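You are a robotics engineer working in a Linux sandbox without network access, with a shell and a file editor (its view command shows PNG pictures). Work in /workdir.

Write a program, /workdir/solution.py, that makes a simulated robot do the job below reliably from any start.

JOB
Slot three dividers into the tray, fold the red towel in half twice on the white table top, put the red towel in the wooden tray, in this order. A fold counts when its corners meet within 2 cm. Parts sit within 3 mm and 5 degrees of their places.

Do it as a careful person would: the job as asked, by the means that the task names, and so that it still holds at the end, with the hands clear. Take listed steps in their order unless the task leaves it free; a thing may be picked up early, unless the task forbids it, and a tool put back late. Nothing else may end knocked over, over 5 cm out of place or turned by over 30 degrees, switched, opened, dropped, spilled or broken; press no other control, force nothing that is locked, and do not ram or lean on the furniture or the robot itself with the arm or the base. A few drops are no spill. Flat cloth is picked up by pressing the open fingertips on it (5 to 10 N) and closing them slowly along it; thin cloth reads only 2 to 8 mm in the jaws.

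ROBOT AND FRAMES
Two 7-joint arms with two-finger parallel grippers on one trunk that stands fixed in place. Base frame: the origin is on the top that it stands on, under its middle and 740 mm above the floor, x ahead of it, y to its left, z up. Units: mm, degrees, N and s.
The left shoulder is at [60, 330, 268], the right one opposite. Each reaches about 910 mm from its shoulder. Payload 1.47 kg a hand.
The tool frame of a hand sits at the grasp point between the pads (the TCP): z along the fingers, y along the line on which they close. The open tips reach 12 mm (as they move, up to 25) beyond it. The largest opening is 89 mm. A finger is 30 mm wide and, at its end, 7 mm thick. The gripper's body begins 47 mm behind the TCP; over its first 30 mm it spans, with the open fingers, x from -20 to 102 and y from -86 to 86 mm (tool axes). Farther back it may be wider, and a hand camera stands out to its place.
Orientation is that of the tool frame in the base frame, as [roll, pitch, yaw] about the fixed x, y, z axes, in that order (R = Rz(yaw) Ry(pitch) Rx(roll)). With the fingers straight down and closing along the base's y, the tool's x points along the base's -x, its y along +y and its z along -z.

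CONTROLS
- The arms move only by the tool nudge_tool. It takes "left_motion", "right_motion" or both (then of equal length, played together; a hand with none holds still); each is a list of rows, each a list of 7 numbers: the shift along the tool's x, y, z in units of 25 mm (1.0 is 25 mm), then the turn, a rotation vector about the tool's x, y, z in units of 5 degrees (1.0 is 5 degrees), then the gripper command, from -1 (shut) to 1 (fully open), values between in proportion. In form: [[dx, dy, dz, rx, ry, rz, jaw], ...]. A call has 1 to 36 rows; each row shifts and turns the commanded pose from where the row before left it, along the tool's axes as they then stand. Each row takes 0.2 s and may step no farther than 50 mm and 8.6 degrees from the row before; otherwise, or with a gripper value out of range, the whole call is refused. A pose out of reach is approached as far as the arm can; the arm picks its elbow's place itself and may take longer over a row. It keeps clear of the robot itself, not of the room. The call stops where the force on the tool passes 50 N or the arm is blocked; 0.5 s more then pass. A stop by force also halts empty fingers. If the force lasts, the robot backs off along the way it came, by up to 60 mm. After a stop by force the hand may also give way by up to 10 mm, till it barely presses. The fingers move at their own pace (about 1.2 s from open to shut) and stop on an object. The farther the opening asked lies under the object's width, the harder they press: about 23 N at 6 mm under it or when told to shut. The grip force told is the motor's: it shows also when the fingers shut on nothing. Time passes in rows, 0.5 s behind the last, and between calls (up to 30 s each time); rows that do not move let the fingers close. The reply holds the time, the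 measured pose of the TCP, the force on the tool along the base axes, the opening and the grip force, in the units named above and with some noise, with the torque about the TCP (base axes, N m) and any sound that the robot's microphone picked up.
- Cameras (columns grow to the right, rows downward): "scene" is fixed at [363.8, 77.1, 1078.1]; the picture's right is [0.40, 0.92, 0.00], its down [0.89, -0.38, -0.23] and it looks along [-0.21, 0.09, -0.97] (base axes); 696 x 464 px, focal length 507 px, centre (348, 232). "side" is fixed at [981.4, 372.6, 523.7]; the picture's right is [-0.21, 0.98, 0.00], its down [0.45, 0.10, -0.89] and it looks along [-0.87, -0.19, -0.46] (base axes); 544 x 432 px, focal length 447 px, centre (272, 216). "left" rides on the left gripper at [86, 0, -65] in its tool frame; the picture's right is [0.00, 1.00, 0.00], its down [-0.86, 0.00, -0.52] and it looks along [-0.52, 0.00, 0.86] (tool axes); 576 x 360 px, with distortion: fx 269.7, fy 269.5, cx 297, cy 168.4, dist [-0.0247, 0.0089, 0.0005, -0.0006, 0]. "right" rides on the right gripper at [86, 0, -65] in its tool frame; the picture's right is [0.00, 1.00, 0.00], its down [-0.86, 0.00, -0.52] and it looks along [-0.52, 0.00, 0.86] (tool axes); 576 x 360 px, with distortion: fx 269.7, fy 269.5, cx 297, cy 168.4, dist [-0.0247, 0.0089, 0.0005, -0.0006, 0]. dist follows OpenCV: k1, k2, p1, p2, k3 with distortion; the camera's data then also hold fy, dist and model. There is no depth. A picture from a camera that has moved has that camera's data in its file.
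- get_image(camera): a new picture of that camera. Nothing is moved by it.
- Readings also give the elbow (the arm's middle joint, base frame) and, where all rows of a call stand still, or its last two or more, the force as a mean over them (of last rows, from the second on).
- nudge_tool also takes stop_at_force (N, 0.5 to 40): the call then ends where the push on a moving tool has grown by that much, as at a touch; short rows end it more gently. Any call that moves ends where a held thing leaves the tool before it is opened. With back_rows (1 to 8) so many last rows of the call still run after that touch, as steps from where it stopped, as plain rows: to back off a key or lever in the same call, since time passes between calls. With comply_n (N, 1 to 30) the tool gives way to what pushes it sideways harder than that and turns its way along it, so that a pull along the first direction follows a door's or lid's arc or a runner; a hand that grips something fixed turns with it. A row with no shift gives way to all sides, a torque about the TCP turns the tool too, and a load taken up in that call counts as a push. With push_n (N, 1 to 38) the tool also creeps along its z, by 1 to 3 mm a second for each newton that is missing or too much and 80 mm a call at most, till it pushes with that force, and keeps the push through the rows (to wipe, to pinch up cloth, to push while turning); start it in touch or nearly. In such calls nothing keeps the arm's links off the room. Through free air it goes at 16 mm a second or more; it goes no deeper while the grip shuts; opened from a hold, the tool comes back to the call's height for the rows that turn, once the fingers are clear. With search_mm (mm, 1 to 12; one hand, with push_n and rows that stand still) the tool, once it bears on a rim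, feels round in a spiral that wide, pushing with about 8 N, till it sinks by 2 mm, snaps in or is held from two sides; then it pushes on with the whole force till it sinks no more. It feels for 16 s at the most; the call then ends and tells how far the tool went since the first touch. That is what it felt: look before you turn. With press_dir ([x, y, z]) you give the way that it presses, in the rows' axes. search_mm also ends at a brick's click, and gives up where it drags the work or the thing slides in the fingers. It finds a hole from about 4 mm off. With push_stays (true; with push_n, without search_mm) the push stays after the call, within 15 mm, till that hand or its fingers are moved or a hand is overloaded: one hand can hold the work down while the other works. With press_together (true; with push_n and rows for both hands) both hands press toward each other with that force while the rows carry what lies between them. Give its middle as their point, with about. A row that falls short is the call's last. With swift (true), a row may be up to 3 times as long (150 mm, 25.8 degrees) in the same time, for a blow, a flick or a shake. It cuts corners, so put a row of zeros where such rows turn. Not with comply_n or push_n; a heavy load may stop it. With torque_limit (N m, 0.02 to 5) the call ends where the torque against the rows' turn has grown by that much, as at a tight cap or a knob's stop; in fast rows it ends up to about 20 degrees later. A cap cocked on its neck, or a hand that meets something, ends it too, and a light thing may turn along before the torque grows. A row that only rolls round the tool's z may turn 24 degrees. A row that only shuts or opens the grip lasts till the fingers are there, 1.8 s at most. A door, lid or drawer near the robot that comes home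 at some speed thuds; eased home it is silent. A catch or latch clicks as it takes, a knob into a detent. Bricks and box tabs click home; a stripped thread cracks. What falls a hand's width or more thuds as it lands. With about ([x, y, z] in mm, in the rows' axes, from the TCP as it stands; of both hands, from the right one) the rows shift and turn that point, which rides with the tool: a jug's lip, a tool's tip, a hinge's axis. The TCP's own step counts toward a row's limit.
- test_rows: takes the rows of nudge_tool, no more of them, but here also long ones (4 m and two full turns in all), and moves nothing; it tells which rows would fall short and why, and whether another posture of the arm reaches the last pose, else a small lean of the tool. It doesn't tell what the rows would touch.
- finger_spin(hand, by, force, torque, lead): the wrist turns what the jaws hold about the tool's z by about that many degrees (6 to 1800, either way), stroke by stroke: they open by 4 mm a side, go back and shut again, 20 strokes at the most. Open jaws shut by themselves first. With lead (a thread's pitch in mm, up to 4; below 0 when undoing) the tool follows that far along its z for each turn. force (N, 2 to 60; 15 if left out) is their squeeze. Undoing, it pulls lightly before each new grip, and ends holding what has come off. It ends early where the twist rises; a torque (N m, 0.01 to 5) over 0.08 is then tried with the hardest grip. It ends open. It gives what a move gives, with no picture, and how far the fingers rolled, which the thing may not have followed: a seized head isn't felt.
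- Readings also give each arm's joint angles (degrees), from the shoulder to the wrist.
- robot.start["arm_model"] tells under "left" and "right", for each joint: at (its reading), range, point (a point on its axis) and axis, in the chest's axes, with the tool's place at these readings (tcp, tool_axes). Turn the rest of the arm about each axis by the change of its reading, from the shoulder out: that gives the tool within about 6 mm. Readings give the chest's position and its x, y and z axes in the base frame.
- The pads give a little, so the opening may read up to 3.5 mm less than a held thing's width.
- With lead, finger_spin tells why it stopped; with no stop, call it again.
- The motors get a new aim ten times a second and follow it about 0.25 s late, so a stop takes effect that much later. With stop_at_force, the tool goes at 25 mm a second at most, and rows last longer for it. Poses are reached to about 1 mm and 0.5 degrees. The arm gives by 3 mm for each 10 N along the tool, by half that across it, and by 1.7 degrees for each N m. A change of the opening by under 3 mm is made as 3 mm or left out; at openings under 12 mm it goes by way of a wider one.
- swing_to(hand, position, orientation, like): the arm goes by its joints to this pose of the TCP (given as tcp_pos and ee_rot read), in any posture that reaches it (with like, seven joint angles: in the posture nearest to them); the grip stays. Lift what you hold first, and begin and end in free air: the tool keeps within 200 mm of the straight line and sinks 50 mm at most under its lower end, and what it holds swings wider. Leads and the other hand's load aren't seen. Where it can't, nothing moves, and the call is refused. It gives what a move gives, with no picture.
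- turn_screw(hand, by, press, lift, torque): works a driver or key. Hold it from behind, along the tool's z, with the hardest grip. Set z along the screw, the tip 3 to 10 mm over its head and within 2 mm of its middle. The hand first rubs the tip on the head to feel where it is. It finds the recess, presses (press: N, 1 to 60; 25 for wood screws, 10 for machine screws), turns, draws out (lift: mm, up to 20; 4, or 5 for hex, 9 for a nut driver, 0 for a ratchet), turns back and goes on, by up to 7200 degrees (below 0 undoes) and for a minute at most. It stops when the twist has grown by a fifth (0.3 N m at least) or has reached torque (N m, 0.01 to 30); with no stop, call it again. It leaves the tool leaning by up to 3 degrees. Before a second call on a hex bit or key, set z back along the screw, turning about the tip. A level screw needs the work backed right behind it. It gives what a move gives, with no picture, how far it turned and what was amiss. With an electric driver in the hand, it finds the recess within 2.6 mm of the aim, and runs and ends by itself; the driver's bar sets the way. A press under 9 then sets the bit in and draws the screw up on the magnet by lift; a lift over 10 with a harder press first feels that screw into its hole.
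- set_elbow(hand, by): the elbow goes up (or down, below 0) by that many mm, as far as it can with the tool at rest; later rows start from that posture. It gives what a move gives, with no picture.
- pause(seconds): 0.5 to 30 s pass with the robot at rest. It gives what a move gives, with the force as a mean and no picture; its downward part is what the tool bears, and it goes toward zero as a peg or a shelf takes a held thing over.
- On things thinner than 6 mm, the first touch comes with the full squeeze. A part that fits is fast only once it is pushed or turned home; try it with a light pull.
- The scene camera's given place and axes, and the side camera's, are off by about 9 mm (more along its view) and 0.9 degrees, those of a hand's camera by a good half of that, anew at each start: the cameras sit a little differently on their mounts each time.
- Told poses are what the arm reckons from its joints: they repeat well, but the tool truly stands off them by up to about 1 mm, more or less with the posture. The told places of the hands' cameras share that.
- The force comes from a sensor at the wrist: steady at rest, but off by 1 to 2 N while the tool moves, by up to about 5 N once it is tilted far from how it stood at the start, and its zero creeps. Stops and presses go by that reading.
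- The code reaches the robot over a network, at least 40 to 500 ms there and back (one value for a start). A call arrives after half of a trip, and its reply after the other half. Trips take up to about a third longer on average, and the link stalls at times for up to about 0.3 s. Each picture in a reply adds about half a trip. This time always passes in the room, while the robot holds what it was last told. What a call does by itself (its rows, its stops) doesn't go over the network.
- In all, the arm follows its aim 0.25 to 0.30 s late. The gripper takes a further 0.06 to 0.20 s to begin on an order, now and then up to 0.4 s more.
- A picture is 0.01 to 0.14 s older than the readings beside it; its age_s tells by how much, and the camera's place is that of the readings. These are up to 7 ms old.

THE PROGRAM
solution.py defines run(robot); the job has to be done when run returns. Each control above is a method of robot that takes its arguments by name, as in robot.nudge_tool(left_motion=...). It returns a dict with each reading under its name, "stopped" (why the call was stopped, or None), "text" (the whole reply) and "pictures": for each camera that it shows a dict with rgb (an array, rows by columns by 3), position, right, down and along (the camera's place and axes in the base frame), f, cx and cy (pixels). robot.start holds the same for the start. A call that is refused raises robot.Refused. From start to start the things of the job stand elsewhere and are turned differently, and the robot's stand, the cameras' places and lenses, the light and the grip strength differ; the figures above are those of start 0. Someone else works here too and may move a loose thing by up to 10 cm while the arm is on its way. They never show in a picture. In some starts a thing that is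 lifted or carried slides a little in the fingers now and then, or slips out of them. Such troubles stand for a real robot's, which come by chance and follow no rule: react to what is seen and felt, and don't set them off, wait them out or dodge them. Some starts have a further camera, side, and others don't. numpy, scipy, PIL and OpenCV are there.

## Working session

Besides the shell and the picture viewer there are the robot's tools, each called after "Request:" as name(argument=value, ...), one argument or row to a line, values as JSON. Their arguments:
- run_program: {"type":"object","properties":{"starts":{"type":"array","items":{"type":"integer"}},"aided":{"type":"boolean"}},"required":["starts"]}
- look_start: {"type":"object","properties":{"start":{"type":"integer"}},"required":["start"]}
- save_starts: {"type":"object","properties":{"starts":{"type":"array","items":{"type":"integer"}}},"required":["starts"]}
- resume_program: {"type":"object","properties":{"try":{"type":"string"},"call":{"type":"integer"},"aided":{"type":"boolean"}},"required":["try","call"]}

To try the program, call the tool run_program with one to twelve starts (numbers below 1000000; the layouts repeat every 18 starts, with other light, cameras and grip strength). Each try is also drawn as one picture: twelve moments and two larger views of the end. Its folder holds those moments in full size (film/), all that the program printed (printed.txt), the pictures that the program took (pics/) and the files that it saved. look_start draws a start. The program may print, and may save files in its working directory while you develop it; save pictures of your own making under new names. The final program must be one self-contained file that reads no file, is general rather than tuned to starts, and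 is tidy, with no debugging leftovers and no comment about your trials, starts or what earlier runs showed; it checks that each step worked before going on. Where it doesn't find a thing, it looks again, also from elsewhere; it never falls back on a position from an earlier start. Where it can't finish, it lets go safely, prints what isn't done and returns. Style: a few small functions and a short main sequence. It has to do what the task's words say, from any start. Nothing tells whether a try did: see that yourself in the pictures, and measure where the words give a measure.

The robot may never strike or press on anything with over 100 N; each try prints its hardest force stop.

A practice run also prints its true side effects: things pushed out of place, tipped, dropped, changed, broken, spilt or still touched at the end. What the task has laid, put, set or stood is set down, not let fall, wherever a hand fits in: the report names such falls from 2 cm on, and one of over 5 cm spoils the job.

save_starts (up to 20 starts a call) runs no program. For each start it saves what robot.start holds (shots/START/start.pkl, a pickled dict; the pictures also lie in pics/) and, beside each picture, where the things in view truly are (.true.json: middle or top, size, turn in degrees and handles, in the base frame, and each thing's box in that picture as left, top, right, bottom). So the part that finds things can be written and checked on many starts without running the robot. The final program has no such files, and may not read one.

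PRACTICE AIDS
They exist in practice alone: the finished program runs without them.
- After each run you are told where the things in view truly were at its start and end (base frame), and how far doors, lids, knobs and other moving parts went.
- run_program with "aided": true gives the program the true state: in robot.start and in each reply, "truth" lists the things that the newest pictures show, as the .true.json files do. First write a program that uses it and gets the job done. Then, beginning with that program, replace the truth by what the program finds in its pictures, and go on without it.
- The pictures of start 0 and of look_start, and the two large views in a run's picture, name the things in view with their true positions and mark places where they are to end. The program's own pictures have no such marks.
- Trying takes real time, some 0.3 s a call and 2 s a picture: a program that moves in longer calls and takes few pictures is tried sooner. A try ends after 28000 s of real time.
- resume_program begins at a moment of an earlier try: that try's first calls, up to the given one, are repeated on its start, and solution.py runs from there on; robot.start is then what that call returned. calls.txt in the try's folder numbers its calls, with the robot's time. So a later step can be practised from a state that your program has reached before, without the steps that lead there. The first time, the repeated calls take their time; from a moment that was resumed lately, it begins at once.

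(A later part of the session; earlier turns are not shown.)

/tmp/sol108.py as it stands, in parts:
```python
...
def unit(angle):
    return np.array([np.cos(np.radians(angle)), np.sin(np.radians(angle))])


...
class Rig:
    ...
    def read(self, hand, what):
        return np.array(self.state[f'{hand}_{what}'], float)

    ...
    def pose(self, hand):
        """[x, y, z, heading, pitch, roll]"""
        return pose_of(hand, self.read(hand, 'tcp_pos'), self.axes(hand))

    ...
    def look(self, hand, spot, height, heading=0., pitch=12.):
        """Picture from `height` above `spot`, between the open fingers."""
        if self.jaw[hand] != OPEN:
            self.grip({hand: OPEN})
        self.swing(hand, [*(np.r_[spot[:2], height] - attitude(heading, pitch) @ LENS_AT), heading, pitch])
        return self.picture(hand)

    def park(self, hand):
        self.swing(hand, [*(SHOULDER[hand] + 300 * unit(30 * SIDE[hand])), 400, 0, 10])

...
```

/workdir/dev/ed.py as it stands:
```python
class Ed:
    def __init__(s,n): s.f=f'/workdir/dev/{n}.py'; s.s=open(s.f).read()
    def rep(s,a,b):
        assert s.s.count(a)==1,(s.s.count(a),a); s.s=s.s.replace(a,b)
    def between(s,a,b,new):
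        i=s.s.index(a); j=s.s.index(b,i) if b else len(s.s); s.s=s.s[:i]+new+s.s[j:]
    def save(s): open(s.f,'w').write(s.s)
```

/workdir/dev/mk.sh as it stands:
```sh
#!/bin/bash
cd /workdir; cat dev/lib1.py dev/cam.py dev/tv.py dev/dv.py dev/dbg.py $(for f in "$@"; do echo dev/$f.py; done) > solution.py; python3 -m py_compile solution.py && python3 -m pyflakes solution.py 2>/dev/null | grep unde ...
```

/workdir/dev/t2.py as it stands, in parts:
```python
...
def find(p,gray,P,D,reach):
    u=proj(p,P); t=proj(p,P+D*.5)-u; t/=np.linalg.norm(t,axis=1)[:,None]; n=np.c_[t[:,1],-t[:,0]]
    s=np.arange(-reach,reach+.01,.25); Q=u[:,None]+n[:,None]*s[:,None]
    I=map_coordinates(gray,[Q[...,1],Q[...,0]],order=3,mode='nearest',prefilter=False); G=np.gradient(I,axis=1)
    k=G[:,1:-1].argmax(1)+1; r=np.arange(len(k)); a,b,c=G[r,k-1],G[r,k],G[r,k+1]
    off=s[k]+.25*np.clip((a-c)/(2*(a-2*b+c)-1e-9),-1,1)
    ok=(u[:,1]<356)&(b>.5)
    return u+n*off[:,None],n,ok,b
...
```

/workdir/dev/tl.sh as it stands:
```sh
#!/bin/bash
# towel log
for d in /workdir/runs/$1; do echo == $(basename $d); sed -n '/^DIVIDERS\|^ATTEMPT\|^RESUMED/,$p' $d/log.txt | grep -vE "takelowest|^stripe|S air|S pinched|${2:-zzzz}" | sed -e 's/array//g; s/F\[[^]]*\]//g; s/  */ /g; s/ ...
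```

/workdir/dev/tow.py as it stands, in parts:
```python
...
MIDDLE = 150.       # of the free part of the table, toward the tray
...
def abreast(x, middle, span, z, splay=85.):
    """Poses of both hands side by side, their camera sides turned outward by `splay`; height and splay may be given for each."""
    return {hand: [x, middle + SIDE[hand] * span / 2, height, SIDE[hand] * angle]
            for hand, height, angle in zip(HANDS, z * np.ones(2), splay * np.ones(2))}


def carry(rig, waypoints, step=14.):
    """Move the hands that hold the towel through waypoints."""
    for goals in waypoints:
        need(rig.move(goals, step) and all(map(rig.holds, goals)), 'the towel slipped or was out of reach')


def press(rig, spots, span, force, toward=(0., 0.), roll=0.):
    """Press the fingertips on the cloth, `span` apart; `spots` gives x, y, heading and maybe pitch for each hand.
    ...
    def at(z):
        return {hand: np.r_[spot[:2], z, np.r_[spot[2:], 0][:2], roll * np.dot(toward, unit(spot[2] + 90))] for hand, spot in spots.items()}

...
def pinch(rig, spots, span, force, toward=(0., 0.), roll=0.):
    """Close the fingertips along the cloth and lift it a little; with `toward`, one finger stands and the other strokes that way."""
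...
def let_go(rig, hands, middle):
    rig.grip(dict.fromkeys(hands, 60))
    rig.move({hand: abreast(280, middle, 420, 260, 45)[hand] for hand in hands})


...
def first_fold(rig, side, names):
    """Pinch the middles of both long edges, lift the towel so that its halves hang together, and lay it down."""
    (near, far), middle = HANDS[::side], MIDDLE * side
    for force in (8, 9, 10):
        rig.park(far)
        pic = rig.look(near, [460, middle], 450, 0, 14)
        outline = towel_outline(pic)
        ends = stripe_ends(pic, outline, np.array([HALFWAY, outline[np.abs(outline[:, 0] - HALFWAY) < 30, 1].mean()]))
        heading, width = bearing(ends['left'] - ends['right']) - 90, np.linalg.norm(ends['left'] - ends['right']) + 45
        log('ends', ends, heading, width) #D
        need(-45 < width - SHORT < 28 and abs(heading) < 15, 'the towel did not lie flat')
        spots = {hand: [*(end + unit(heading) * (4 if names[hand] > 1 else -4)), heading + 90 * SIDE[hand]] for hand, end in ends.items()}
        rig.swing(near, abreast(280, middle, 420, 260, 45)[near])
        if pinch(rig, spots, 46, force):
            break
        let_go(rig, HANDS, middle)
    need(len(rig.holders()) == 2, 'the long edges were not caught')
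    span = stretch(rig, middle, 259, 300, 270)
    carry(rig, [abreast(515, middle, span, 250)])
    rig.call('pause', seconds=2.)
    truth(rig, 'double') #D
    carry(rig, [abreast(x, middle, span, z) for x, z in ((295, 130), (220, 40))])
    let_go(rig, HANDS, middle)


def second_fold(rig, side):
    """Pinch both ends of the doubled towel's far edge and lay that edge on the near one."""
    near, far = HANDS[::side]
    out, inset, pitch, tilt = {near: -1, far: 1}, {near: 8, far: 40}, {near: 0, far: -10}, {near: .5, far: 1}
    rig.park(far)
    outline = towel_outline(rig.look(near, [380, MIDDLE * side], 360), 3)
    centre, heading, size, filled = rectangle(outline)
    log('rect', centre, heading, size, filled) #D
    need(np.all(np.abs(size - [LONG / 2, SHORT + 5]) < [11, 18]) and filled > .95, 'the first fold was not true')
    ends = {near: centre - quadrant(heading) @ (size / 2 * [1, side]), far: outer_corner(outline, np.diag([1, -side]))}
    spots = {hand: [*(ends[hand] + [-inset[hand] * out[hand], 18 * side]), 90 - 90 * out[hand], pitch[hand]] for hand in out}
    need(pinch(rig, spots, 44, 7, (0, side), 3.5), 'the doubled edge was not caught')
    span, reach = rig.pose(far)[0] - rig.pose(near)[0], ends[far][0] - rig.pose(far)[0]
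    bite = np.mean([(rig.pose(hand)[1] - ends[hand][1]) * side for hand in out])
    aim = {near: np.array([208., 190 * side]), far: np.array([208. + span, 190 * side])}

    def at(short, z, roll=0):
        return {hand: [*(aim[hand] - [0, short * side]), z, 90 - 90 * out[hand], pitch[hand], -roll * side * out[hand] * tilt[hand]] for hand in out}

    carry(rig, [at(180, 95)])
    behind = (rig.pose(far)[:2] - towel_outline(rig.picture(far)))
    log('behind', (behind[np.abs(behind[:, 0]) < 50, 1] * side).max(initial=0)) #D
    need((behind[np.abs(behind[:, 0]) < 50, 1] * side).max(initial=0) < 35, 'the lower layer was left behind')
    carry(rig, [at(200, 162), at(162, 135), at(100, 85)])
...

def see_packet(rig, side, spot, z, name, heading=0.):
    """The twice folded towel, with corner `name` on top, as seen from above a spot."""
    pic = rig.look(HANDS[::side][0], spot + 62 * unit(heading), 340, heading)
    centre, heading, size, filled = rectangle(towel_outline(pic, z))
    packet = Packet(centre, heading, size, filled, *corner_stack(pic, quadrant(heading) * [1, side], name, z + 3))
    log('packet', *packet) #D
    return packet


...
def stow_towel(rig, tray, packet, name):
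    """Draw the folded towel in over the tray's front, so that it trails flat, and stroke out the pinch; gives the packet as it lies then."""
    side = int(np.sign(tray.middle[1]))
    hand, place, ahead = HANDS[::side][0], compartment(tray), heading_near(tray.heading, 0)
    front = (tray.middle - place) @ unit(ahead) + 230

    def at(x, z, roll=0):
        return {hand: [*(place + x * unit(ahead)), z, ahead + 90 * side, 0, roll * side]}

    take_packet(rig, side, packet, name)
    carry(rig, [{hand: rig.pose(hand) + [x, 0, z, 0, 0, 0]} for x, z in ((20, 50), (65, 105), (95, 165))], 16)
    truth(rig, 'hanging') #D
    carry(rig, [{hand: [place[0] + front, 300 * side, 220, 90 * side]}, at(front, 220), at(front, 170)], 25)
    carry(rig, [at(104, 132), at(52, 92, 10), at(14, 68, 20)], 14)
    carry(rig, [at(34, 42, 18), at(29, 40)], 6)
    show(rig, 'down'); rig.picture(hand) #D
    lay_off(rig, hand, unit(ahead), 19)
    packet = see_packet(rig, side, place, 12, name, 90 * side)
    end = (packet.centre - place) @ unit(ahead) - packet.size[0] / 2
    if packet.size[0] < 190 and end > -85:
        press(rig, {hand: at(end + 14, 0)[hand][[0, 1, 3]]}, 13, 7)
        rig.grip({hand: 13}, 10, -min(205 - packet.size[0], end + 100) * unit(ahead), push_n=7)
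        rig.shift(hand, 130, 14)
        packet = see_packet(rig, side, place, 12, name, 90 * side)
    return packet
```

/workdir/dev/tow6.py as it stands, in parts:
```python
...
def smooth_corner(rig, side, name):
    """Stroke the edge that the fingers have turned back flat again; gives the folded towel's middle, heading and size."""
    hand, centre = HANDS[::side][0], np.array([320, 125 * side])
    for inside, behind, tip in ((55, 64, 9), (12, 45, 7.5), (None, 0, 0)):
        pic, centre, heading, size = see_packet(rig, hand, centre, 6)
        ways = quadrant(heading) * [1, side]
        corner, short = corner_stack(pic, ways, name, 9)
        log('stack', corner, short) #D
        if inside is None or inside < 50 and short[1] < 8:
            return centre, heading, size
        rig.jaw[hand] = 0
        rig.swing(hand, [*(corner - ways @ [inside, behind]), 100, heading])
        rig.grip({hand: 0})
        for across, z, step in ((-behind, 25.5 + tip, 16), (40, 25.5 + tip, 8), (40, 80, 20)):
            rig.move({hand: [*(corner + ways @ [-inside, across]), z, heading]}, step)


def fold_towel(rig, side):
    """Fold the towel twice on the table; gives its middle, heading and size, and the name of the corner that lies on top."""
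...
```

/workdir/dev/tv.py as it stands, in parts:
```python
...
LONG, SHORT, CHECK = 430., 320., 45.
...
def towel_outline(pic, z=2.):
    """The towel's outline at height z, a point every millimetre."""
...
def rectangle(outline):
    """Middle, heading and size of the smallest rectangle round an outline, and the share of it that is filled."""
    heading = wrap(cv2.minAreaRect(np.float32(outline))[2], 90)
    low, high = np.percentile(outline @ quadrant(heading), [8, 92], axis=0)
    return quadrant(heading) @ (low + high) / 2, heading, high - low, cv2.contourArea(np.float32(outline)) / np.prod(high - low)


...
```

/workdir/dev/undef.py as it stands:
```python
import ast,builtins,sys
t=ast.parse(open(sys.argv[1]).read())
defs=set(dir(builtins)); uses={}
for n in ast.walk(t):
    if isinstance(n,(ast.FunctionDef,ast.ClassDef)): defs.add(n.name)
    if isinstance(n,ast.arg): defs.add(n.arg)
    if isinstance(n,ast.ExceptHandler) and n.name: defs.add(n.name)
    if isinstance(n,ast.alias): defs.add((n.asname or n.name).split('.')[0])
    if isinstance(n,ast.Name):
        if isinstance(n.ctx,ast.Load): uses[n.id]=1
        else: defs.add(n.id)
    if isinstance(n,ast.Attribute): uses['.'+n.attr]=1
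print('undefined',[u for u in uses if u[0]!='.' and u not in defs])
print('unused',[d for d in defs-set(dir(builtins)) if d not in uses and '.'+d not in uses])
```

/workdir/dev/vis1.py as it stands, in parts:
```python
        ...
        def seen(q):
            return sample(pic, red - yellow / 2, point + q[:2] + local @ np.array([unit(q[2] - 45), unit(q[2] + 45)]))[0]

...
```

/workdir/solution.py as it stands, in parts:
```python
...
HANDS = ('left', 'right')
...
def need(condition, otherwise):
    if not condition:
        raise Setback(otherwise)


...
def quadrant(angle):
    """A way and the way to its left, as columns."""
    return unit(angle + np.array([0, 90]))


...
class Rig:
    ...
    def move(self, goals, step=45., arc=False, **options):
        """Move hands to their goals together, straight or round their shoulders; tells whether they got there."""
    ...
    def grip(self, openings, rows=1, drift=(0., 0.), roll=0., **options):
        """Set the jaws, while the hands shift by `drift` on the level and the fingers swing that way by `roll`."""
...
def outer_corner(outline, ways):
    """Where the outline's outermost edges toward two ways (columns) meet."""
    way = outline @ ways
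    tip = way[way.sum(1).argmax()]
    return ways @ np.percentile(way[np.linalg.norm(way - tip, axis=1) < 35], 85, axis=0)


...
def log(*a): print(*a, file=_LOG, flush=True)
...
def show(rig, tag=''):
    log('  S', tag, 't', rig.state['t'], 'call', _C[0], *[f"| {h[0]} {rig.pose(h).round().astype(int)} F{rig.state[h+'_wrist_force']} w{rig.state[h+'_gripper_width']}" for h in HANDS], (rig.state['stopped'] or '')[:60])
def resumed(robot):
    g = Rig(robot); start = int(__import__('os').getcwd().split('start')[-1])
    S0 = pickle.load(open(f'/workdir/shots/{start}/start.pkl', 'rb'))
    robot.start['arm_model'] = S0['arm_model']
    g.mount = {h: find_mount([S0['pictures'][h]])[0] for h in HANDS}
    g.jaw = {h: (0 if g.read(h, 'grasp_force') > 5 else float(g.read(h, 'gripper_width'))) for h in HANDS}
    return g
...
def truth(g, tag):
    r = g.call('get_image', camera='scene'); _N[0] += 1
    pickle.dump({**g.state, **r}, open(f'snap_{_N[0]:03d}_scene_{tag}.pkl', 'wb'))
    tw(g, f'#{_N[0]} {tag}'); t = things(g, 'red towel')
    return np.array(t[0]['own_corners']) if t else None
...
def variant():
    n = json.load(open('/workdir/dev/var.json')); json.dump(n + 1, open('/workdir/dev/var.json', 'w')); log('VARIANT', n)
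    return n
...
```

```bash
cd /workdir; sed -n '218,236p' runs/127_start33/calls.txt; grep -E "taut" runs/127_start33/log.txt | tail -1; echo 0 > dev/var.json
python - <<'E'
exec(open('/workdir/dev/ed.py').read())
e=Ed('tow')
e.rep("""        press(rig, {hand: at(end + 14, 0)[hand][[0, 1, 3]]}, 13, 7)""","""        press(rig, {hand: [*(place + (end + 14) * unit(ahead)), ahead + 90 * side]}, 13, 7)""")
e.rep("(4 if names[hand] > 1 else -4)","(7 if names[hand] > 1 else 0)")
e.rep("""    aim = {near: np.array([208., 190 * side]), far: np.array([208. + span, 190 * side])}
""","""    across = side * unit(heading + 90)
    aim = {hand: rig.pose(hand)[:2] + (SHORT - 2 * 24 - 12) * across for hand in out}
""")
print(e.s[e.s.index('def second_fold'):e.s.index('def see_packet')])
E
sed -n '/^rect/,/^packet/p' runs/127_start33/log.txt | sed -e 's/array//g; s/F\[[^]]*\]//g; s/  */ /g' | cut -c1-200
```

```text
218 392.7 s nudge_tool
219 394.0 s nudge_tool
220 396.8 s nudge_tool
221 397.7 s nudge_tool
222 398.5 s nudge_tool
223 399.4 s nudge_tool
224 403.3 s nudge_tool
225 405.9 s pause
226 406.0 s get_image
227 410.4 s nudge_tool
228 413.0 s nudge_tool
229 414.9 s nudge_tool
230 416.7 s nudge_tool
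231 418.8 s swing_to
232 421.0 s swing_to
233 422.5 s nudge_tool
234 423.9 s swing_to
235 424.1 s get_image
236 428.2 s swing_to
  S taut 277 t 399.4 call 223 | l [350 -13 270  85   0   0] F[0.3, -1.6, -0.7] w2.5 | r [ 350 -288  270  -85    0    0] F[0.4, 2.1, 0.3] w2.5 
def second_fold(rig, side):
    """Pinch both ends of the doubled towel's far edge and lay that edge on the near one."""
    near, far = HANDS[::side]
    out, inset, pitch, tilt = {near: -1, far: 1}, {near: 8, far: 40}, {near: 0, far: -10}, {near: .5, far: 1}
    rig.park(far)
    outline = towel_outline(rig.look(near, [380, MIDDLE * side], 360), 3)
    centre, heading, size, filled = rectangle(outline)
    log('rect', centre, heading, size, filled) #D
    need(np.all(np.abs(size - [LONG / 2, SHORT + 5]) < [11, 18]) and filled > .95, 'the first fold was not true')
    ends = {near: centre - quadrant(heading) @ (size / 2 * [1, side]), far: outer_corner(outline, np.diag([1, -side]))}
    spots = {hand: [*(ends[hand] + [-inset[hand] * out[hand], 18 * side]), 90 - 90 * out[hand], pitch[hand]] for hand in out}
    need(pinch(rig, spots, 44, 7, (0, side), 3.5), 'the doubled edge was not caught')
    span, reach = rig.pose(far)[0] - rig.pose(near)[0], ends[far][0] - rig.pose(far)[0]
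    bite = np.mean([(rig.pose(hand)[1] - ends[hand][1]) * side for hand in out])
    across = side * unit(heading + 90)
    aim = {hand: rig.pose(hand)[:2] + (SHORT - 2 * 24 - 12) * across for hand in out}

    def at(short, z, roll=0):
        return {hand: [*(aim[hand] - [0, short * side]), z, 90 - 90 * out[hand], pitch[hand], -roll * side * out[hand] * tilt[hand]] for hand in out}

    carry(rig, [at(180, 95)])
    behind = (rig.pose(far)[:2] - towel_outline(rig.picture(far)))
    log('behind', (behind[np.abs(behind[:, 0]) < 50, 1] * side).max(initial=0)) #D
    need((behind[np.abs(behind[:, 0]) < 50, 1] * side).max(initial=0) < 35, 'the lower layer was left behind')
    carry(rig, [at(200, 162), at(162, 135), at(100, 85)])
    seen = {hand: outer_corner(towel_outline(rig.picture(hand)), np.diag([out[hand], side])) for hand in out}
    log('seen', seen, 'bite', bite) #D
    need(abs(seen[far][1] - aim[far][1]) < 60, 'the doubled towel did not lie flat')
    aim = {far: seen[far] - [reach, 0], near: np.array([seen[far][0] - reach - span, seen[near][1]])}
    carry(rig, [at(bite + 13, 58, 15), at(bite - 12, 38, 25)], 8)
    rig.grip(dict.fromkeys(HANDS, 30), 3)
    rig.move(at(bite - 16, 85, 10), 10)
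    rig.move(at(90, 220))
    rig.park(far)



rect [ 304.1 -155.2] -2.7766799926757812 [216.1 321.7] 0.9887705295772978
 S closed t 443.6 call 243 | l [378 -36 28 -1 -10 1] w4.0 | r [ 213 -24 27 -180 -1 -1] w12.7 
 S pinched t 444.9 call 244 | l [377 -36 44 0 -10 0] w4.0 | r [212 -27 44 180 0 0] w12.7 
 T #39 secondfold t 446.6 call 246 ([[417, -282, 3], [407, 1, 81], [404, -9, 71], [412, -280, 1]], 0.45, 95.0, 'spread', 293)
behind 0.0
 T #40 secondfold t 452.1 call 250 ([[428, -208, 3], [407, -79, 72], [406, -90, 62], [422, -207, 1]], 0.29, 86.0, 'spread', 147)
 T #41 secondfold t 452.1 call 251 ([[428, -208, 3], [407, -79, 72], [406, -89, 62], [422, -207, 1]], 0.29, 86.0, 'spread', 147)
seen {'right': ([ 238.1, -214. ]), 'left': ([ 427.9, -209.2])} bite 37.78816688359713
 T #42 seepacket t 480.6 call 261 ([[431, -222, 3], [430, -218, 15], [424, -186, 21], [426, -220, 1]], 0.26, 23.0, 'spread', 40)
packet [ 330.2 -139.5] -0.00049591064453125 [208.3 157. ] 0.9813650219933081 [ 432. -218.] [ 5.6 12.2] 1.026041944014891
```

Request:
save_starts(
  starts=[33],
)

```text
shots/33: start.pkl, pics/000_scene.true.json, pics/000_right.true.json, pics/000_left.true.json, pics/000_side.true.json
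```

```bash
cd /workdir; cp dev/tow.py dev/tow13.py; python - <<'E'
exec(open('/workdir/dev/ed.py').read())
e=Ed('tow')
e.rep("""        press(rig, {hand: at(end + 14, 0)[hand][[0, 1, 3]]}, 13, 7)""","""        press(rig, {hand: [*(place + (end + 14) * unit(ahead)), ahead + 90 * side]}, 13, 7)""")
e.rep("(4 if names[hand] > 1 else -4)","(7 if names[hand] > 1 else 0)")
e.between("    ends = {near: centre - quadrant","    carry(rig, [at(180, 95)])","""    ways = quadrant(heading) * [1, side]
    ends = {near: centre - ways @ size / 2, far: outer_corner(outline, ways * [1, -1])}
    spots = {hand: [*(ends[hand] + ways @ [-inset[hand] * out[hand], 18]), heading + 90 - 90 * out[hand], pitch[hand]] for hand in out}
    need(pinch(rig, spots, 44, 7, ways[:, 1], 3.5), 'the doubled edge was not caught')
    held = {hand: rig.pose(hand)[:2] for hand in out}
    span, reach = (held[far] - held[near]) @ ways[:, 0], (ends[far] - held[far]) @ ways[:, 0]
    bite = np.mean([(held[hand] - ends[hand]) @ ways[:, 1] for hand in out])
    aim = {hand: held[hand] + (190 - side * (held[near] + held[far])[1] / 2) * ways[:, 1] for hand in out}

    def at(short, z, roll=0):
        return {hand: [*(aim[hand] - short * ways[:, 1]), z, *spots[hand][2:], -roll * side * out[hand] * tilt[hand]] for hand in out}

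""")
e.rep("np.diag([out[hand], side])) for hand in out}","ways * [out[hand], 1]) for hand in out}")
e.rep("""    aim = {far: seen[far] - [reach, 0], near: np.array([seen[far][0] - reach - span, seen[near][1]])}
""","""    aim = {far: seen[far] - ways @ [reach, 0], near: seen[far] - ways @ [reach + span, (seen[far] - seen[near]) @ ways[:, 1]]}
""")
e.save()
E
cat > dev/x29.py <<'E'
@guarded
def run(robot):
    rig = resumed(robot); side = -1; middle = MIDDLE * side; span = 271
    n = variant(); log('RESUMED')
    try:
        if n == 0:
            carry(rig, [abreast(x, middle, span, z) for x, z in ((295, 130), (228, 45))])
            carry(rig, [abreast(215, middle, span, 28)], 6)
            show(rig, 'low'); truth(rig, 'low')
            rig.grip(dict.fromkeys(HANDS, 60), 6)
            truth(rig, 'opened')
            rig.move(abreast(215, middle, span, 90))
            truth(rig, 'lifted')
            let_go(rig, HANDS, middle)
        second_fold(rig, side)
        packet = see_packet(rig, side, np.array([320, 125 * side]), 6, 2)
    except Setback as e:
        log('SETBACK', e); truth(rig, 'setback')
E
dev/mk.sh div tow x29; python dev/undef.py solution.py | head
```

```text
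undefined []
unused ['__init__', 'time', 'calibrate', '_', 'stow_towel', 'fold_towel', 'slot_dividers', 'START']
```

Request:
resume_program(
  try="127_start33",
  call=225,
  aided=true,
)

```text
start 33: the program ran to its end; ended at 482 s after 41 calls; force stops 0; side effects: none; picture: runs/129_start33/film.png
truly, at the start (base frame, mm): tray divider middle [133.0, 173.0, 30.0], turned 22.0 degrees; tray divider middle [148.0, 136.0, 30.0], turned 22.0 degrees; tray divider middle [163.0, 99.0, 30.0], turned 22.0 degrees; red towel middle [183.0, -121.0, 21.0], its own corners [[96.0, -210.0, 1.0], [177.0, -236.0, 2.0], [313.0, -33.0, 1.0], [109.0, 19.0, 1.0]], 31% lying open; white table top top [300.0, -200.0, 0.0], turned -90.0 degrees; wooden tray top [126.0, -550.0, 6.0], turned -90.0 degrees; wooden tray middle [178.0, -550.0, 20.0], turned -90.0 degrees; slotted block middle [148.0, 136.0, 11.0], turned 22.0 degrees
truly, at the end (base frame, mm): tray divider middle [256.0, -548.0, 30.0], turned -90.0 degrees; tray divider middle [290.0, -549.0, 30.0], turned -90.0 degrees; tray divider middle [327.0, -548.0, 30.0], turned -90.0 degrees; red towel middle [323.0, -132.0, 4.0], its own corners [[431.0, -204.0, 3.0], [433.0, -201.0, 17.0], [428.0, -176.0, 23.0], [426.0, -204.0, 1.0]], 26% lying open; white table top top [300.0, -200.0, 0.0], turned -90.0 degrees; wooden tray top [125.0, -549.0, 6.0], turned -90.0 degrees; slotted block middle [148.0, 135.0, 11.0], turned 22.0 degrees
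```

```bash
cd /workdir; dev/tl.sh '128_start33' zzzz 200
```

```text
== 128_start33sed: can't read /workdir/runs/128_start33/log.txt: No such file or directory
```

```bash
cd /workdir; dev/tl.sh '129_start33' zzzz 200; ls runs/129_start33; cat dev/sv.py | head -30
```

```text
== 129_start33
RESUMED
 S low c 3 | l [214 -15 28 85 0 0] w2.5 | r [ 216 -285 29 -85 0 0] w2.5 
 T #1 low c 4 ([[407,-321,2],[415,3,2],[412,7,1],[403,-317,1]],0.49,24.0,'spread',328)
 T #2 opened c 6 ([[412,-319,2],[416,4,2],[413,8,1],[408,-315,1]],0.47,21.0,'spread',327)
 T #3 lifted c 8 ([[413,-319,2],[417,4,2],[413,8,1],[409,-315,1]],0.5,16.0,'spread',327)
 T #4 secondfold c 15 ([[413,-319,2],[417,4,2],[413,8,1],[409,-315,1]],0.5,16.0,'spread',327)
rect [ 307.9 -154. ] -3.81e-05 [215.6 319.9] 0.98
 S closed c 23 | l [375 -33 28 -1 -10 1] w5.6 | r [210 -29 26 180 -1 -1] w6.5 
 T #5 secondfold c 26 ([[429,-271,3],[410,-1,78],[408,-9,68],[423,-271,1]],0.43,91.0,'spread',281)
behind 0.37
 T #6 secondfold c 30 ([[431,-198,3],[411,-82,68],[408,-90,58],[426,-199,1]],0.29,81.0,'spread',135)
 T #7 secondfold c 31 ([[431,-198,3],[411,-81,68],[408,-89,58],[426,-199,1]],0.29,81.0,'spread',136)
seen {'right': ([ 242.1,-211. ]),'left': ([ 430. ,-200.1])} bite 37.94
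 T #8 seepacket c 41 ([[431,-204,3],[433,-201,17],[428,-176,23],[426,-204,1]],0.26,29.0,'spread',35)
packet [ 324.5 -131.8] 4.34 [207. 154.8] 0.97 [ 431.6 -201.2] [3. 9.] 1.00
calls.txt
film
film.png
log.txt
pics
printed.txt
snap_001_scene_low.pkl
snap_002_scene_opened.pkl
snap_003_scene_lifted.pkl
snap_004_right_secondfold.pkl
snap_005_left_secondfold.pkl
snap_006_right_secondfold.pkl
snap_007_left_secondfold.pkl
snap_008_right_seepacket.pkl
solution.py
# raw snaps: sv.py runs cols pats scale
exec(open('/workdir/dev/base.py').read())
cols=int(sys.argv[2]); sc=float(sys.argv[4]) if len(sys.argv)>4 else 1
ims=[];labs=[]
for f in files(sys.argv[1],sys.argv[3]):
    s,pic=load(f); C=own(s); im=pic.data['rgb'][:,:,::-1]; k=sc*(.78 if 'scene' in f else 1)
    im=cv2.resize(np.clip(im*(200/np.percentile(im,90)),0,255).astype(np.uint8),None,fx=k,fy=k,interpolation=cv2.INTER_AREA)
    if C is not None:
        for i,(u,v) in enumerate((pic.project(C)*k).clip(-999,2999).astype(int).tolist()):
            cv2.circle(im,(u,v),2,(0,255,0),-1); cv2.putText(im,str(i),(u+5,v),0,.5,(255,0,0),1)
    ims.append(im); labs.append(f.split('/')[-2].split('_start')[1]+' '+f.split('/')[-1][5:-4])
mont(ims,'/workdir/view/a.png',cols,1,labs)
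```

```bash
cd /workdir; python dev/sv.py '129*' 2 'secondfold,seepacket' 1.2
```

```text
(no output)
```

View /workdir/view/a.png

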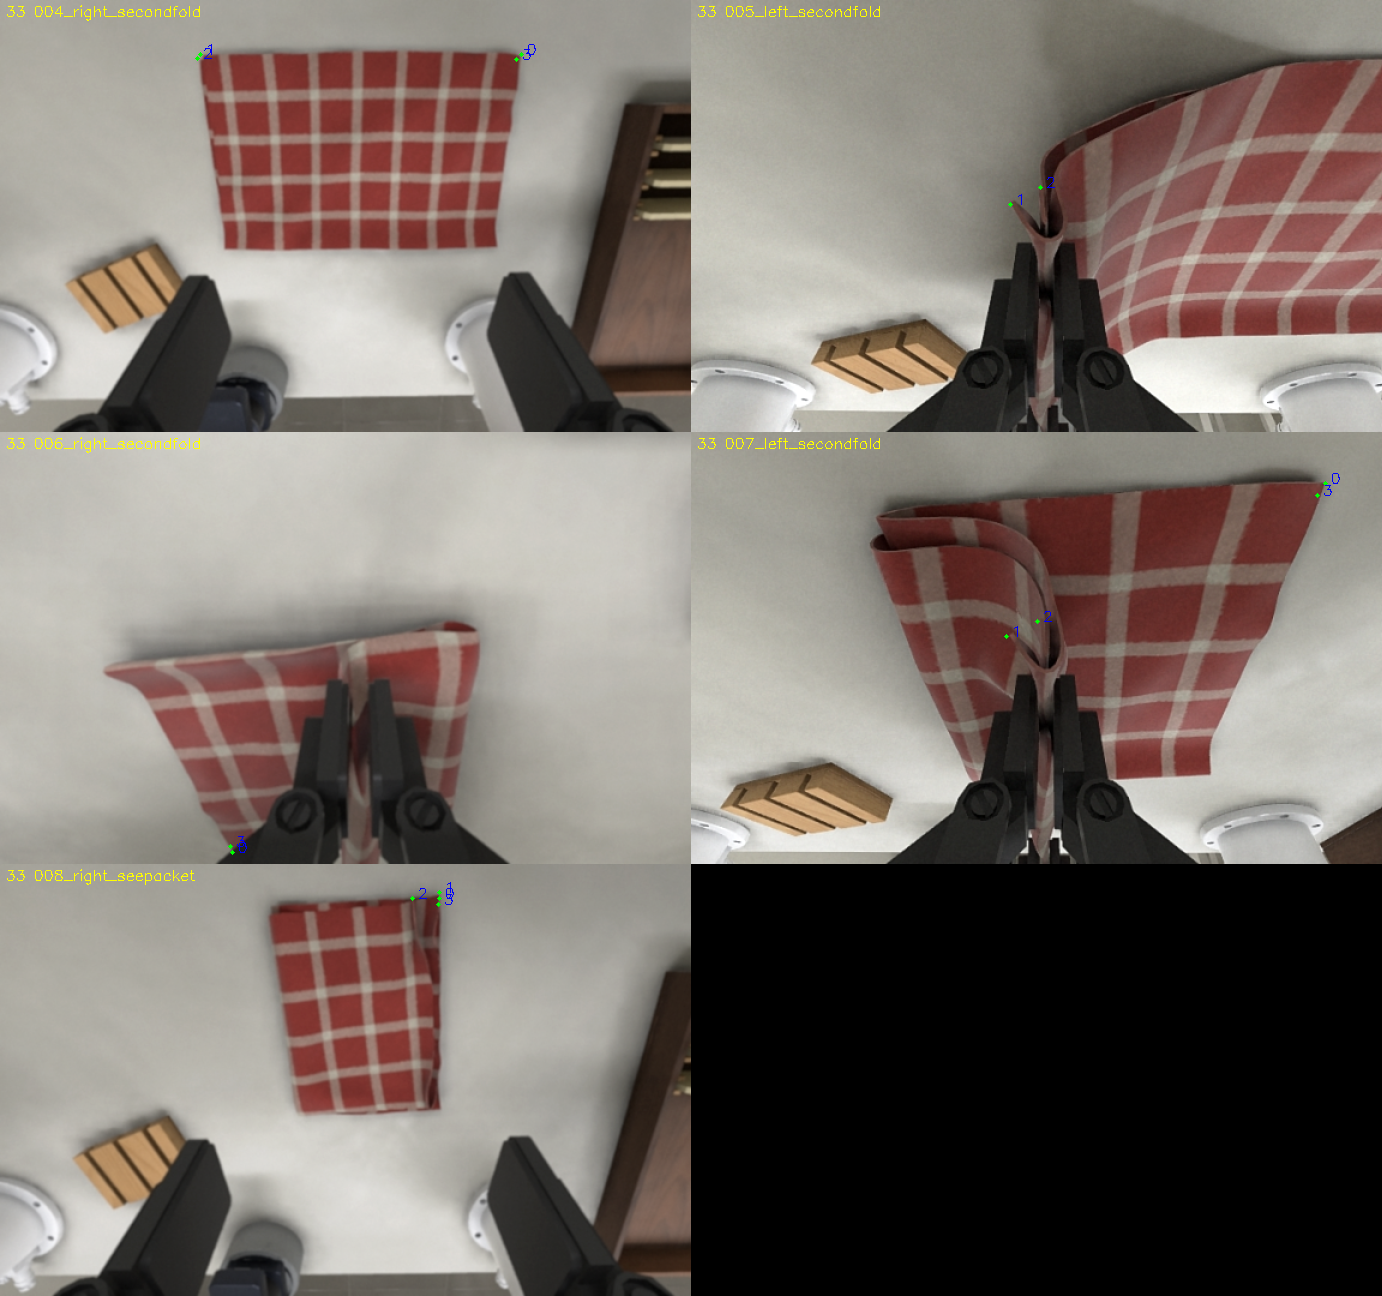

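```bash
cd /workdir; cat > dev/x29.py <<'E'
@guarded
def run(robot):
    rig = resumed(robot); side = -1; middle = MIDDLE * side; span = 271
    n = variant(); log('RESUMED')
    try:
        if n == 1:
            carry(rig, [abreast(x, middle, span, z) for x, z in ((295, 130), (240, 45))])
            carry(rig, [abreast(226, middle, span, 28)], 6)
            show(rig, 'low'); truth(rig, 'low')
            rig.grip(dict.fromkeys(HANDS, 36), 6, (-16, 0))
            truth(rig, 'opened')
            rig.move(abreast(186, middle, span, 31), 6)
            show(rig, 'swept'); truth(rig, 'swept')
            rig.move(abreast(190, middle, span, 90))
            truth(rig, 'lifted')
        if n == 2:
            carry(rig, [abreast(x, middle, span, z) for x, z in ((295, 130), (228, 45))])
            carry(rig, [abreast(215, middle, span, 26)], 6)
            show(rig, 'low'); truth(rig, 'low')
            rig.grip(dict.fromkeys(HANDS, 46), 9, push_n=5)
            show(rig, 'opened'); truth(rig, 'opened')
            rig.move(abreast(215, middle, span, 90))
            truth(rig, 'lifted')
        let_go(rig, HANDS, middle)
        rig.park('left')
        pic = rig.look('right', [330, -420], 150, 90, 50); log('rect', rectangle(towel_outline(rig.look('right', [380, middle], 360), 3)))
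    except Setback as e:
        log('SETBACK', e); truth(rig, 'setback')
E
sed -i "s/pic = rig.look('right', \[330, -420\], 150, 90, 50); //" dev/x29.py; dev/mk.sh div tow x29
```

```text
(no output)
```

Request:
resume_program(
  try="127_start33",
  call=225,
  aided=true,
)

```text
start 33: the program ran to its end; ended at 431 s after 17 calls; force stops 0; side effects: none; picture: runs/130_start33/film.png
truly, at the start (base frame, mm): tray divider middle [133.0, 173.0, 30.0], turned 22.0 degrees; tray divider middle [148.0, 136.0, 30.0], turned 22.0 degrees; tray divider middle [163.0, 99.0, 30.0], turned 22.0 degrees; red towel middle [183.0, -121.0, 21.0], its own corners [[96.0, -210.0, 1.0], [177.0, -236.0, 2.0], [313.0, -33.0, 1.0], [109.0, 19.0, 1.0]], 31% lying open; white table top top [300.0, -200.0, 0.0], turned -90.0 degrees; wooden tray top [126.0, -550.0, 6.0], turned -90.0 degrees; wooden tray middle [178.0, -550.0, 20.0], turned -90.0 degrees; slotted block middle [148.0, 136.0, 11.0], turned 22.0 degrees
truly, at the end (base frame, mm): tray divider middle [256.0, -548.0, 30.0], turned -90.0 degrees; tray divider middle [290.0, -549.0, 30.0], turned -90.0 degrees; tray divider middle [327.0, -548.0, 30.0], turned -90.0 degrees; red towel middle [298.0, -158.0, 2.0], its own corners [[390.0, -328.0, 2.0], [413.0, -4.0, 2.0], [410.0, 0.0, 1.0], [389.0, -324.0, 1.0]], 51% lying open; white table top top [300.0, -200.0, 0.0], turned -90.0 degrees; wooden tray top [125.0, -549.0, 6.0], turned -90.0 degrees; slotted block middle [148.0, 135.0, 11.0], turned 22.0 degrees
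```

Request:
resume_program(
  try="127_start33",
  call=225,
  aided=true,
)

```text
start 33: the program ran to its end; ended at 435 s after 15 calls; force stops 0; side effects: none; picture: runs/131_start33/film.png
truly, at the start (base frame, mm): tray divider middle [133.0, 173.0, 30.0], turned 22.0 degrees; tray divider middle [148.0, 136.0, 30.0], turned 22.0 degrees; tray divider middle [163.0, 99.0, 30.0], turned 22.0 degrees; red towel middle [183.0, -121.0, 21.0], its own corners [[96.0, -210.0, 1.0], [177.0, -236.0, 2.0], [313.0, -33.0, 1.0], [109.0, 19.0, 1.0]], 31% lying open; white table top top [300.0, -200.0, 0.0], turned -90.0 degrees; wooden tray top [126.0, -550.0, 6.0], turned -90.0 degrees; wooden tray middle [178.0, -550.0, 20.0], turned -90.0 degrees; slotted block middle [148.0, 136.0, 11.0], turned 22.0 degrees
truly, at the end (base frame, mm): tray divider middle [256.0, -548.0, 30.0], turned -90.0 degrees; tray divider middle [290.0, -549.0, 30.0], turned -90.0 degrees; tray divider middle [327.0, -548.0, 30.0], turned -90.0 degrees; red towel middle [316.0, -155.0, 2.0], its own corners [[413.0, -323.0, 2.0], [426.0, 0.0, 1.0], [422.0, 5.0, 1.0], [410.0, -319.0, 1.0]], 50% lying open; white table top top [300.0, -200.0, 0.0], turned -90.0 degrees; wooden tray top [125.0, -549.0, 6.0], turned -90.0 degrees; slotted block middle [148.0, 135.0, 11.0], turned 22.0 degrees
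```

```bash
cd /workdir; dev/tl.sh '13[0-9]_start33' zzzz 200
```

```text
== 130_start33
RESUMED
 S low c 3 | l [226 -14 28 85 0 0] w2.5 | r [ 228 -286 29 -85 0 0] w2.5 
 T #1 low c 4 ([[420,-318,2],[426,5,2],[422,9,1],[417,-315,1]],0.5,23.0,'spread',327)
 T #2 opened c 6 ([[419,-318,2],[427,5,2],[423,9,1],[417,-315,1]],0.5,16.0,'spread',327)
 S swept c 7 | l [186 -16 31 85 0 0] w36.3 | r [ 187 -286 32 -85 0 0] w36.3 
 T #3 swept c 8 ([[391,-327,2],[413,-3,2],[410,1,1],[390,-324,1]],0.51,14.0,'spread',328)
 T #4 lifted c 10 ([[390,-328,2],[413,-4,2],[410,0,1],[389,-324,1]],0.51,13.0,'spread',328)
 T #5 run c 17 ([[390,-328,2],[413,-4,2],[410,0,1],[389,-324,1]],0.51,13.0,'spread',328)
rect (([ 294.5,-157.3]),-3.54,([216.3,320.2]),0.98)
== 131_start33
RESUMED
 S low c 3 | l [215 -15 28 85 0 0] w2.5 | r [ 217 -285 28 -85 0 0] w2.5 
 T #1 low c 4 ([[407,-321,2],[416,1,1],[412,6,1],[403,-318,1]],0.49,23.0,'spread',327)
 S opened c 5 | l [214 -14 24 85 0 0] w46.8 | r [ 216 -286 25 -85 0 0] w46.5 
 T #2 opened c 6 ([[413,-323,2],[426,0,1],[421,5,1],[410,-319,1]],0.49,16.0,'spread',328)
 T #3 lifted c 8 ([[413,-323,2],[426,0,1],[422,5,1],[410,-319,1]],0.5,16.0,'spread',328)
 T #4 run c 15 ([[413,-323,2],[426,0,1],[422,5,1],[410,-319,1]],0.5,16.0,'spread',328)
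rect (([ 313.7,-154.8]),-1.90,([215.4,320.1]),0.98)
```

```bash
cd /workdir; cat > dev/st.py <<'E'
import re,sys,glob,numpy as np
np.set_printoptions(precision=0,suppress=True)
for d in sorted(glob.glob('/workdir/runs/'+sys.argv[1])):
    s=int(d.split('start')[1]); side=1 if s%18 in (0,3,8,9,10,13,17) else -1
    top=int(sys.argv[2]) if len(sys.argv)>2 else None; out=[]; L=open(d+'/log.txt').read().split('\n')
    for i,l in enumerate(L):
        if l.startswith('names'): top=eval(re.search(r'{.*}',l)[0])['right' if side>0 else 'left']
        m=re.search(r'T #\d+ (\w+) t ([\d.]+).*?(\[\[.*?\]\]), ([\d.]+), ([\d.]+)',l)
        if m and m[1] in ('seepacket',) and top is not None:
            C=np.array(eval(m[3]),float); order=[top,3-top,(top+2)%4,top^1]
            D=(C[order]-[*C[order[3],:2],0])*[1,side,1]; sp=np.linalg.norm(C[:,None]-C,axis=2).max(); sp2=np.linalg.norm((C[:,None]-C)[...,:2],axis=2).max()
            p=re.sub(r'(\.\d\d)\d+',r'\1',re.sub(r' +',' ',L[i+1]))
            out.append(f"  {'TRAY ' if abs(C[0,1])>400 else 'table'} {m[2]:>6} "+' '.join('(%3d %3d %2d)'%tuple(x) for x in D[:3])+f" z4 {D[3,2]:.0f} sp {sp:.0f}/{sp2:.0f} top {m[5]} | "+p[p.find(']')+1:][:90])
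        if l.startswith(('SETBACK','STOWED','Traceback')): out.append('  '+l[:100])
    print('==',s,'AB'[side<0],'top',top); print('\n'.join(out))
E
python dev/st.py '127_start*'; python dev/st.py '129*' 2
```

```text
== 18 A top None
  SETBACK a divider was missed 39.0 21
  SETBACK a divider was missed 109.5 57
  Traceback (most recent call last):
== 20 B top 0
  table  657.0 (  2 -31 22) ( 15  -3 19) ( 15  -6  6) z4 8 sp 34/31 top 31.0 |  7.30 [215.2 160.6] 0.97 [ 435.4 -208.6] [ 7.5 15. ] 0.96
  table  698.1 (  8 -17 10) ( 16   0 14) ( 15  -7  4) z4 7 sp 19/19 top 23.0 |  7.25 [214.5 163.3] 0.98 [ 438.2 -211.8] [ 6.6 17.8] 0.41
  table  714.0 (  8 -15 11) ( 16   1 15) ( 15  -6  4) z4 7 sp 18/18 top 23.0 |  7.04 [214.7 163.7] 0.98 [ 439.2 -213.3] [ 5.2 19.3] 0.40
  TRAY   767.8 ( 20  -4 16) ( 10   1 31) ( 10   1 14) z4 11 sp 22/20 top 62.0 |  -11.97 [160. 161.8] 0.91 [ 209.9 -655.1] [-1. 13.5] 0.75
  Traceback (most recent call last):
== 22 B top 2
  SETBACK a divider slid in the fingers 137.6 90
  table  523.6 (  4 -21 16) (  7  -8 18) (  8  -1  3) z4 1 sp 26/21 top 30.0 |  2.49 [208.2 157.5] 0.98 [ 434.5 -209. ] [ 2. 14.9] 0.64
  table  561.7 (  7 -13 12) (  8  -1  9) (  8   0  3) z4 1 sp 18/15 top 17.0 |  -3.48 [207.4 156.3] 0.98 [ 432.3 -235.3] [ 1.9 11.9] 0.47
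  TRAY   613.7 ( -6  -3 19) (  5   4 14) (  5   6  9) z4 7 sp 17/14 top 37.0 |  0.95 [196. 156.9] 0.98 [ 230.6 -630.9] [11.7 9.4] 0.60
  STOWED True 613.7 345
== 23 B top None
  SETBACK the towel slipped or was out of reach 391.0 212
  SETBACK the towel slipped or was out of reach 435.7 236
  Traceback (most recent call last):
== 25 B top None
  SETBACK the hand did not reach the towel 309.1 180
  SETBACK the towel slipped or was out of reach 549.7 326
  Traceback (most recent call last):
== 27 A top 2
  SETBACK a divider was missed 72.4 44
  SETBACK a divider slid in the fingers 112.5 68
  table  651.8 ( -4 -19 25) ( -2   5 18) (  0   1  8) z4 1 sp 31/24 top 25.0 |  -5.24 [205.4 157.8] 0.97 [433.9 202.7] [-1.5 10.5] 1.17
  table  691.6 (  1  -5 12) (  1   8 11) (  1   1  6) z4 1 sp 13/13 top 19.0 |  -5.52 [204.8 159.9] 0.98 [436.3 202.5] [-1. 13.5] 0.41
  table  707.0 (  0  -4 11) (  1   8 11) (  1   1  6) z4 1 sp 13/12 top 20.0 |  -8.07 [206.1 158.5] 0.97 [437.1 201.5] [-1.5 12. ] 0.57
  TRAY   759.0 ( -1  13 16) ( -5  22 16) (-10  19 11) z4 7 sp 24/23 top 39.0 |  5.02 [189.7 161.9] 0.97 [365. 633.1] [-0.8 10.6] 0.32
  STOWED True 759.0 420
== 28 A top 2
  table  552.5 ( -1 -22 24) (  2  11 10) (  5  -3  2) z4 1 sp 36/33 top 26.0 |  -6.38 [206.4 158.5] 0.97 [433.2 206.6] [ 1. 15.] 0.98
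  table  591.4 (  2  -2 11) (  5  13  6) (  5  -2  3) z4 1 sp 16/15 top 22.0 |  -7.51 [207.2 161.4] 0.97 [436.5 211.9] [ 1. 13.5] 0.33
  table  607.2 (  1  -1 10) (  4  12  6) (  4  -2  3) z4 1 sp 14/14 top 22.0 |  -6.39 [205.9 161. ] 0.97 [435.8 213.5] [ 0. 13.5] 0.35
  TRAY   660.1 (  9  -3 14) (  3  13 11) (  3   2 10) z4 7 sp 17/17 top 34.0 |  5.49 [194.2 165.3] 0.96 [360.1 645.8] [-1.7 18.2] 0.35
  STOWED True 660.1 361
== 30 B top 0
  table  604.9 (  8 -44 28) ( 21   4 10) ( 23 -13  2) z4 1 sp 53/50 top 30.0 |  6.69 [211.2 169.8] 0.96 [ 442.5 -214.2] [ 6. 24.] 1.27
  table  644.5 ( 18 -18 14) ( 27   5 11) ( 24 -14  1) z4 2 sp 29/28 top 32.0 |  8.93 [210.6 166.3] 0.97 [ 447.6 -233.3] [ 0.7 21. ] 0.55
  table  659.8 ( 18 -17 15) ( 27   5 10) ( 23 -14  1) z4 2 sp 29/27 top 32.0 |  9.82 [210.4 167.3] 0.97 [ 447.5 -232.6] [ 0.7 21. ] 0.51
  TRAY   711.7 ( 19 -10 25) ( 15  20 17) ( 15   4  9) z4 7 sp 31/30 top 37.0 |  -3.57 [203.7 169.9] 0.96 [ 227.8 -647.5] [ 4.5 24. ] 1.17
  STOWED True 711.7 383
== 32 B top 2
  SETBACK a divider was missed 85.2 47
  SETBACK a divider was missed by the other hand 260.3 131
  table  652.2 ( 14 -14 25) ( 14   5 18) ( 25  10  1) z4 3 sp 36/27 top 27.0 |  3.33 [208.9 157.4] 0.98 [ 434.4 -207.8] [ 6. 13.5] 1.18
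  table  694.1 ( 19   1 12) ( 22  14 15) ( 25  10  1) z4 3 sp 29/27 top 17.0 |  3.90 [206.4 158.8] 0.98 [ 435.7 -208.7] [ 4.5 15. ] 0.43
  table  710.9 ( 19   0 12) ( 22  13 15) ( 25  10  1) z4 2 sp 29/27 top 17.0 |  3.13 [206.7 159.2] 0.97 [ 434.6 -208.7] [ 3.6 16.4] 0.41
  table  746.5 ( 11   1 11) ( 22  13 15) ( 25  10  1) z4 3 sp 28/27 top 22.0 |  3.23 [205.7 156.9] 0.98 [ 439.4 -207.7] [12.5 14.6] 0.56
  TRAY   794.5 ( -3   4 19) (  0  13 30) (  7  16 15) z4 15 sp 20/17 top 56.0 |  5.07 [140.8 166. ] 0.91 [ 188. -630.4] [13.5 15. ] 1.63
  Traceback (most recent call last):
== 33 B top 2
  table  480.6 ( -2 -34 21) (  4  -2 15) (  5   2  3) z4 1 sp 41/37 top 23.0 |  -0.00 [208.3 157. ] 0.98 [ 432. -218.] [ 5.6 12.2] 1.02
  table  519.6 (  0 -15 18) (  5   1 11) (  5   2  3) z4 1 sp 23/18 top 18.0 |  0.0 [206.3 157.8] 0.97 [ 432.6 -217. ] [ 1.9 11.9] 0.56
  table  554.6 ( -6 -14 18) (  5   1 12) (  5   2  3) z4 1 sp 25/19 top 21.0 |  0.0 [204. 153.8] 0.98 [ 440. -215.] [12.4 10.1] 0.81
  TRAY   601.7 (-17  -2 24) (  1   6 16) ( -3   8  7) z4 7 sp 24/20 top 49.0 |  -0.78 [190. 159.3] 0.95 [ 203.5 -635.3] [13.8 8.5] 1.72
  STOWED True 601.7 333
== 34 B top 2
  table  560.6 (  8 -30 20) ( 18  -7 14) ( 18  -9  1) z4 1 sp 36/31 top 28.0 |  3.82 [212.1 161.3] 0.97 [ 443.5 -212. ] [ 9. 21.] 0.50
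  table  607.9 ( 10 -24 12) ( 20  -5 12) ( 19  -9  1) z4 1 sp 28/26 top 26.0 |  4.68 [210. 162.8] 0.97 [ 443. -212.5] [ 9. 21.] 0.48
  table  626.5 ( 10 -25 11) ( 20  -6 12) ( 18 -10  1) z4 1 sp 29/27 top 26.0 |  4.92 [210.4 163. ] 0.97 [ 443.8 -212.3] [ 6.8 22.3] 0.48
  table  666.8 (  6 -24  9) ( 20  -6 12) ( 19 -10  1) z4 1 sp 26/25 top 25.0 |  2.90 [206.4 161.7] 0.96 [ 442.3 -213.5] [14.2 20.5] 0.40
  table  696.2 (  5 -24 12) ( 21  -6 12) ( 20 -10  1) z4 1 sp 27/25 top 29.0 |  2.84 [196.5 160.3] 0.97 [ 436.6 -214.7] [16.5 19.5] 0.44
  table  726.3 (  3 -23 11) ( 20  -6 12) ( 19  -9  1) z4 1 sp 25/24 top 28.0 |  3.62 [196.9 161.7] 0.96 [ 433.8 -214.4] [16.5 21. ] 0.37
  table  755.7 (  4 -23 12) ( 21  -5 11) ( 20  -9  1) z4 1 sp 26/25 top 38.0 |  3.24 [183.6 163.7] 0.93 [ 431.7 -215.7] [17.3 20.1] 0.36
  SETBACK the folded towel was not caught 755.7 361
  Traceback (most recent call last):
== 35 A top 0
  SETBACK a divider slipped 48.1 24
  SETBACK a divider was missed 197.5 93
  table  728.0 (  0 -11 23) (  5  10 12) (  2   4  3) z4 1 sp 25/22 top 25.0 |  -3.95 [210.1 162.7] 0.97 [422.2 210.8] [ 1.5 13.5] 0.67
  table  775.9 (  4  -2 10) (  7  11  8) (  3   5  3) z4 1 sp 15/13 top 22.0 |  -3.44 [210.1 165.3] 0.98 [423.9 217.5] [ 1.5 12. ] 0.40
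  table  795.0 (  4  -2 10) (  6  11  9) (  3   5  3) z4 1 sp 15/13 top 22.0 |  -3.43 [210.4 164.7] 0.98 [424.2 217.8] [-1.1 12. ] 0.44
  TRAY   857.3 (  6  -2 16) (  4  11 15) (  0   8  9) z4 7 sp 14/13 top 32.0 |  0.00 [207. 167.] 0.97 [369.8 633. ] [ 0.5 15. ] 0.37
  STOWED True 857.3 413
== 33 B top 2
  table  481.5 (  2 -28 23) (  7  -3 17) (  5   0  3) z4 1 sp 36/28 top 29.0 |  4.34 [207. 154.8] 0.97 [ 431.6 -201.2] [3. 9.] 1.00
```

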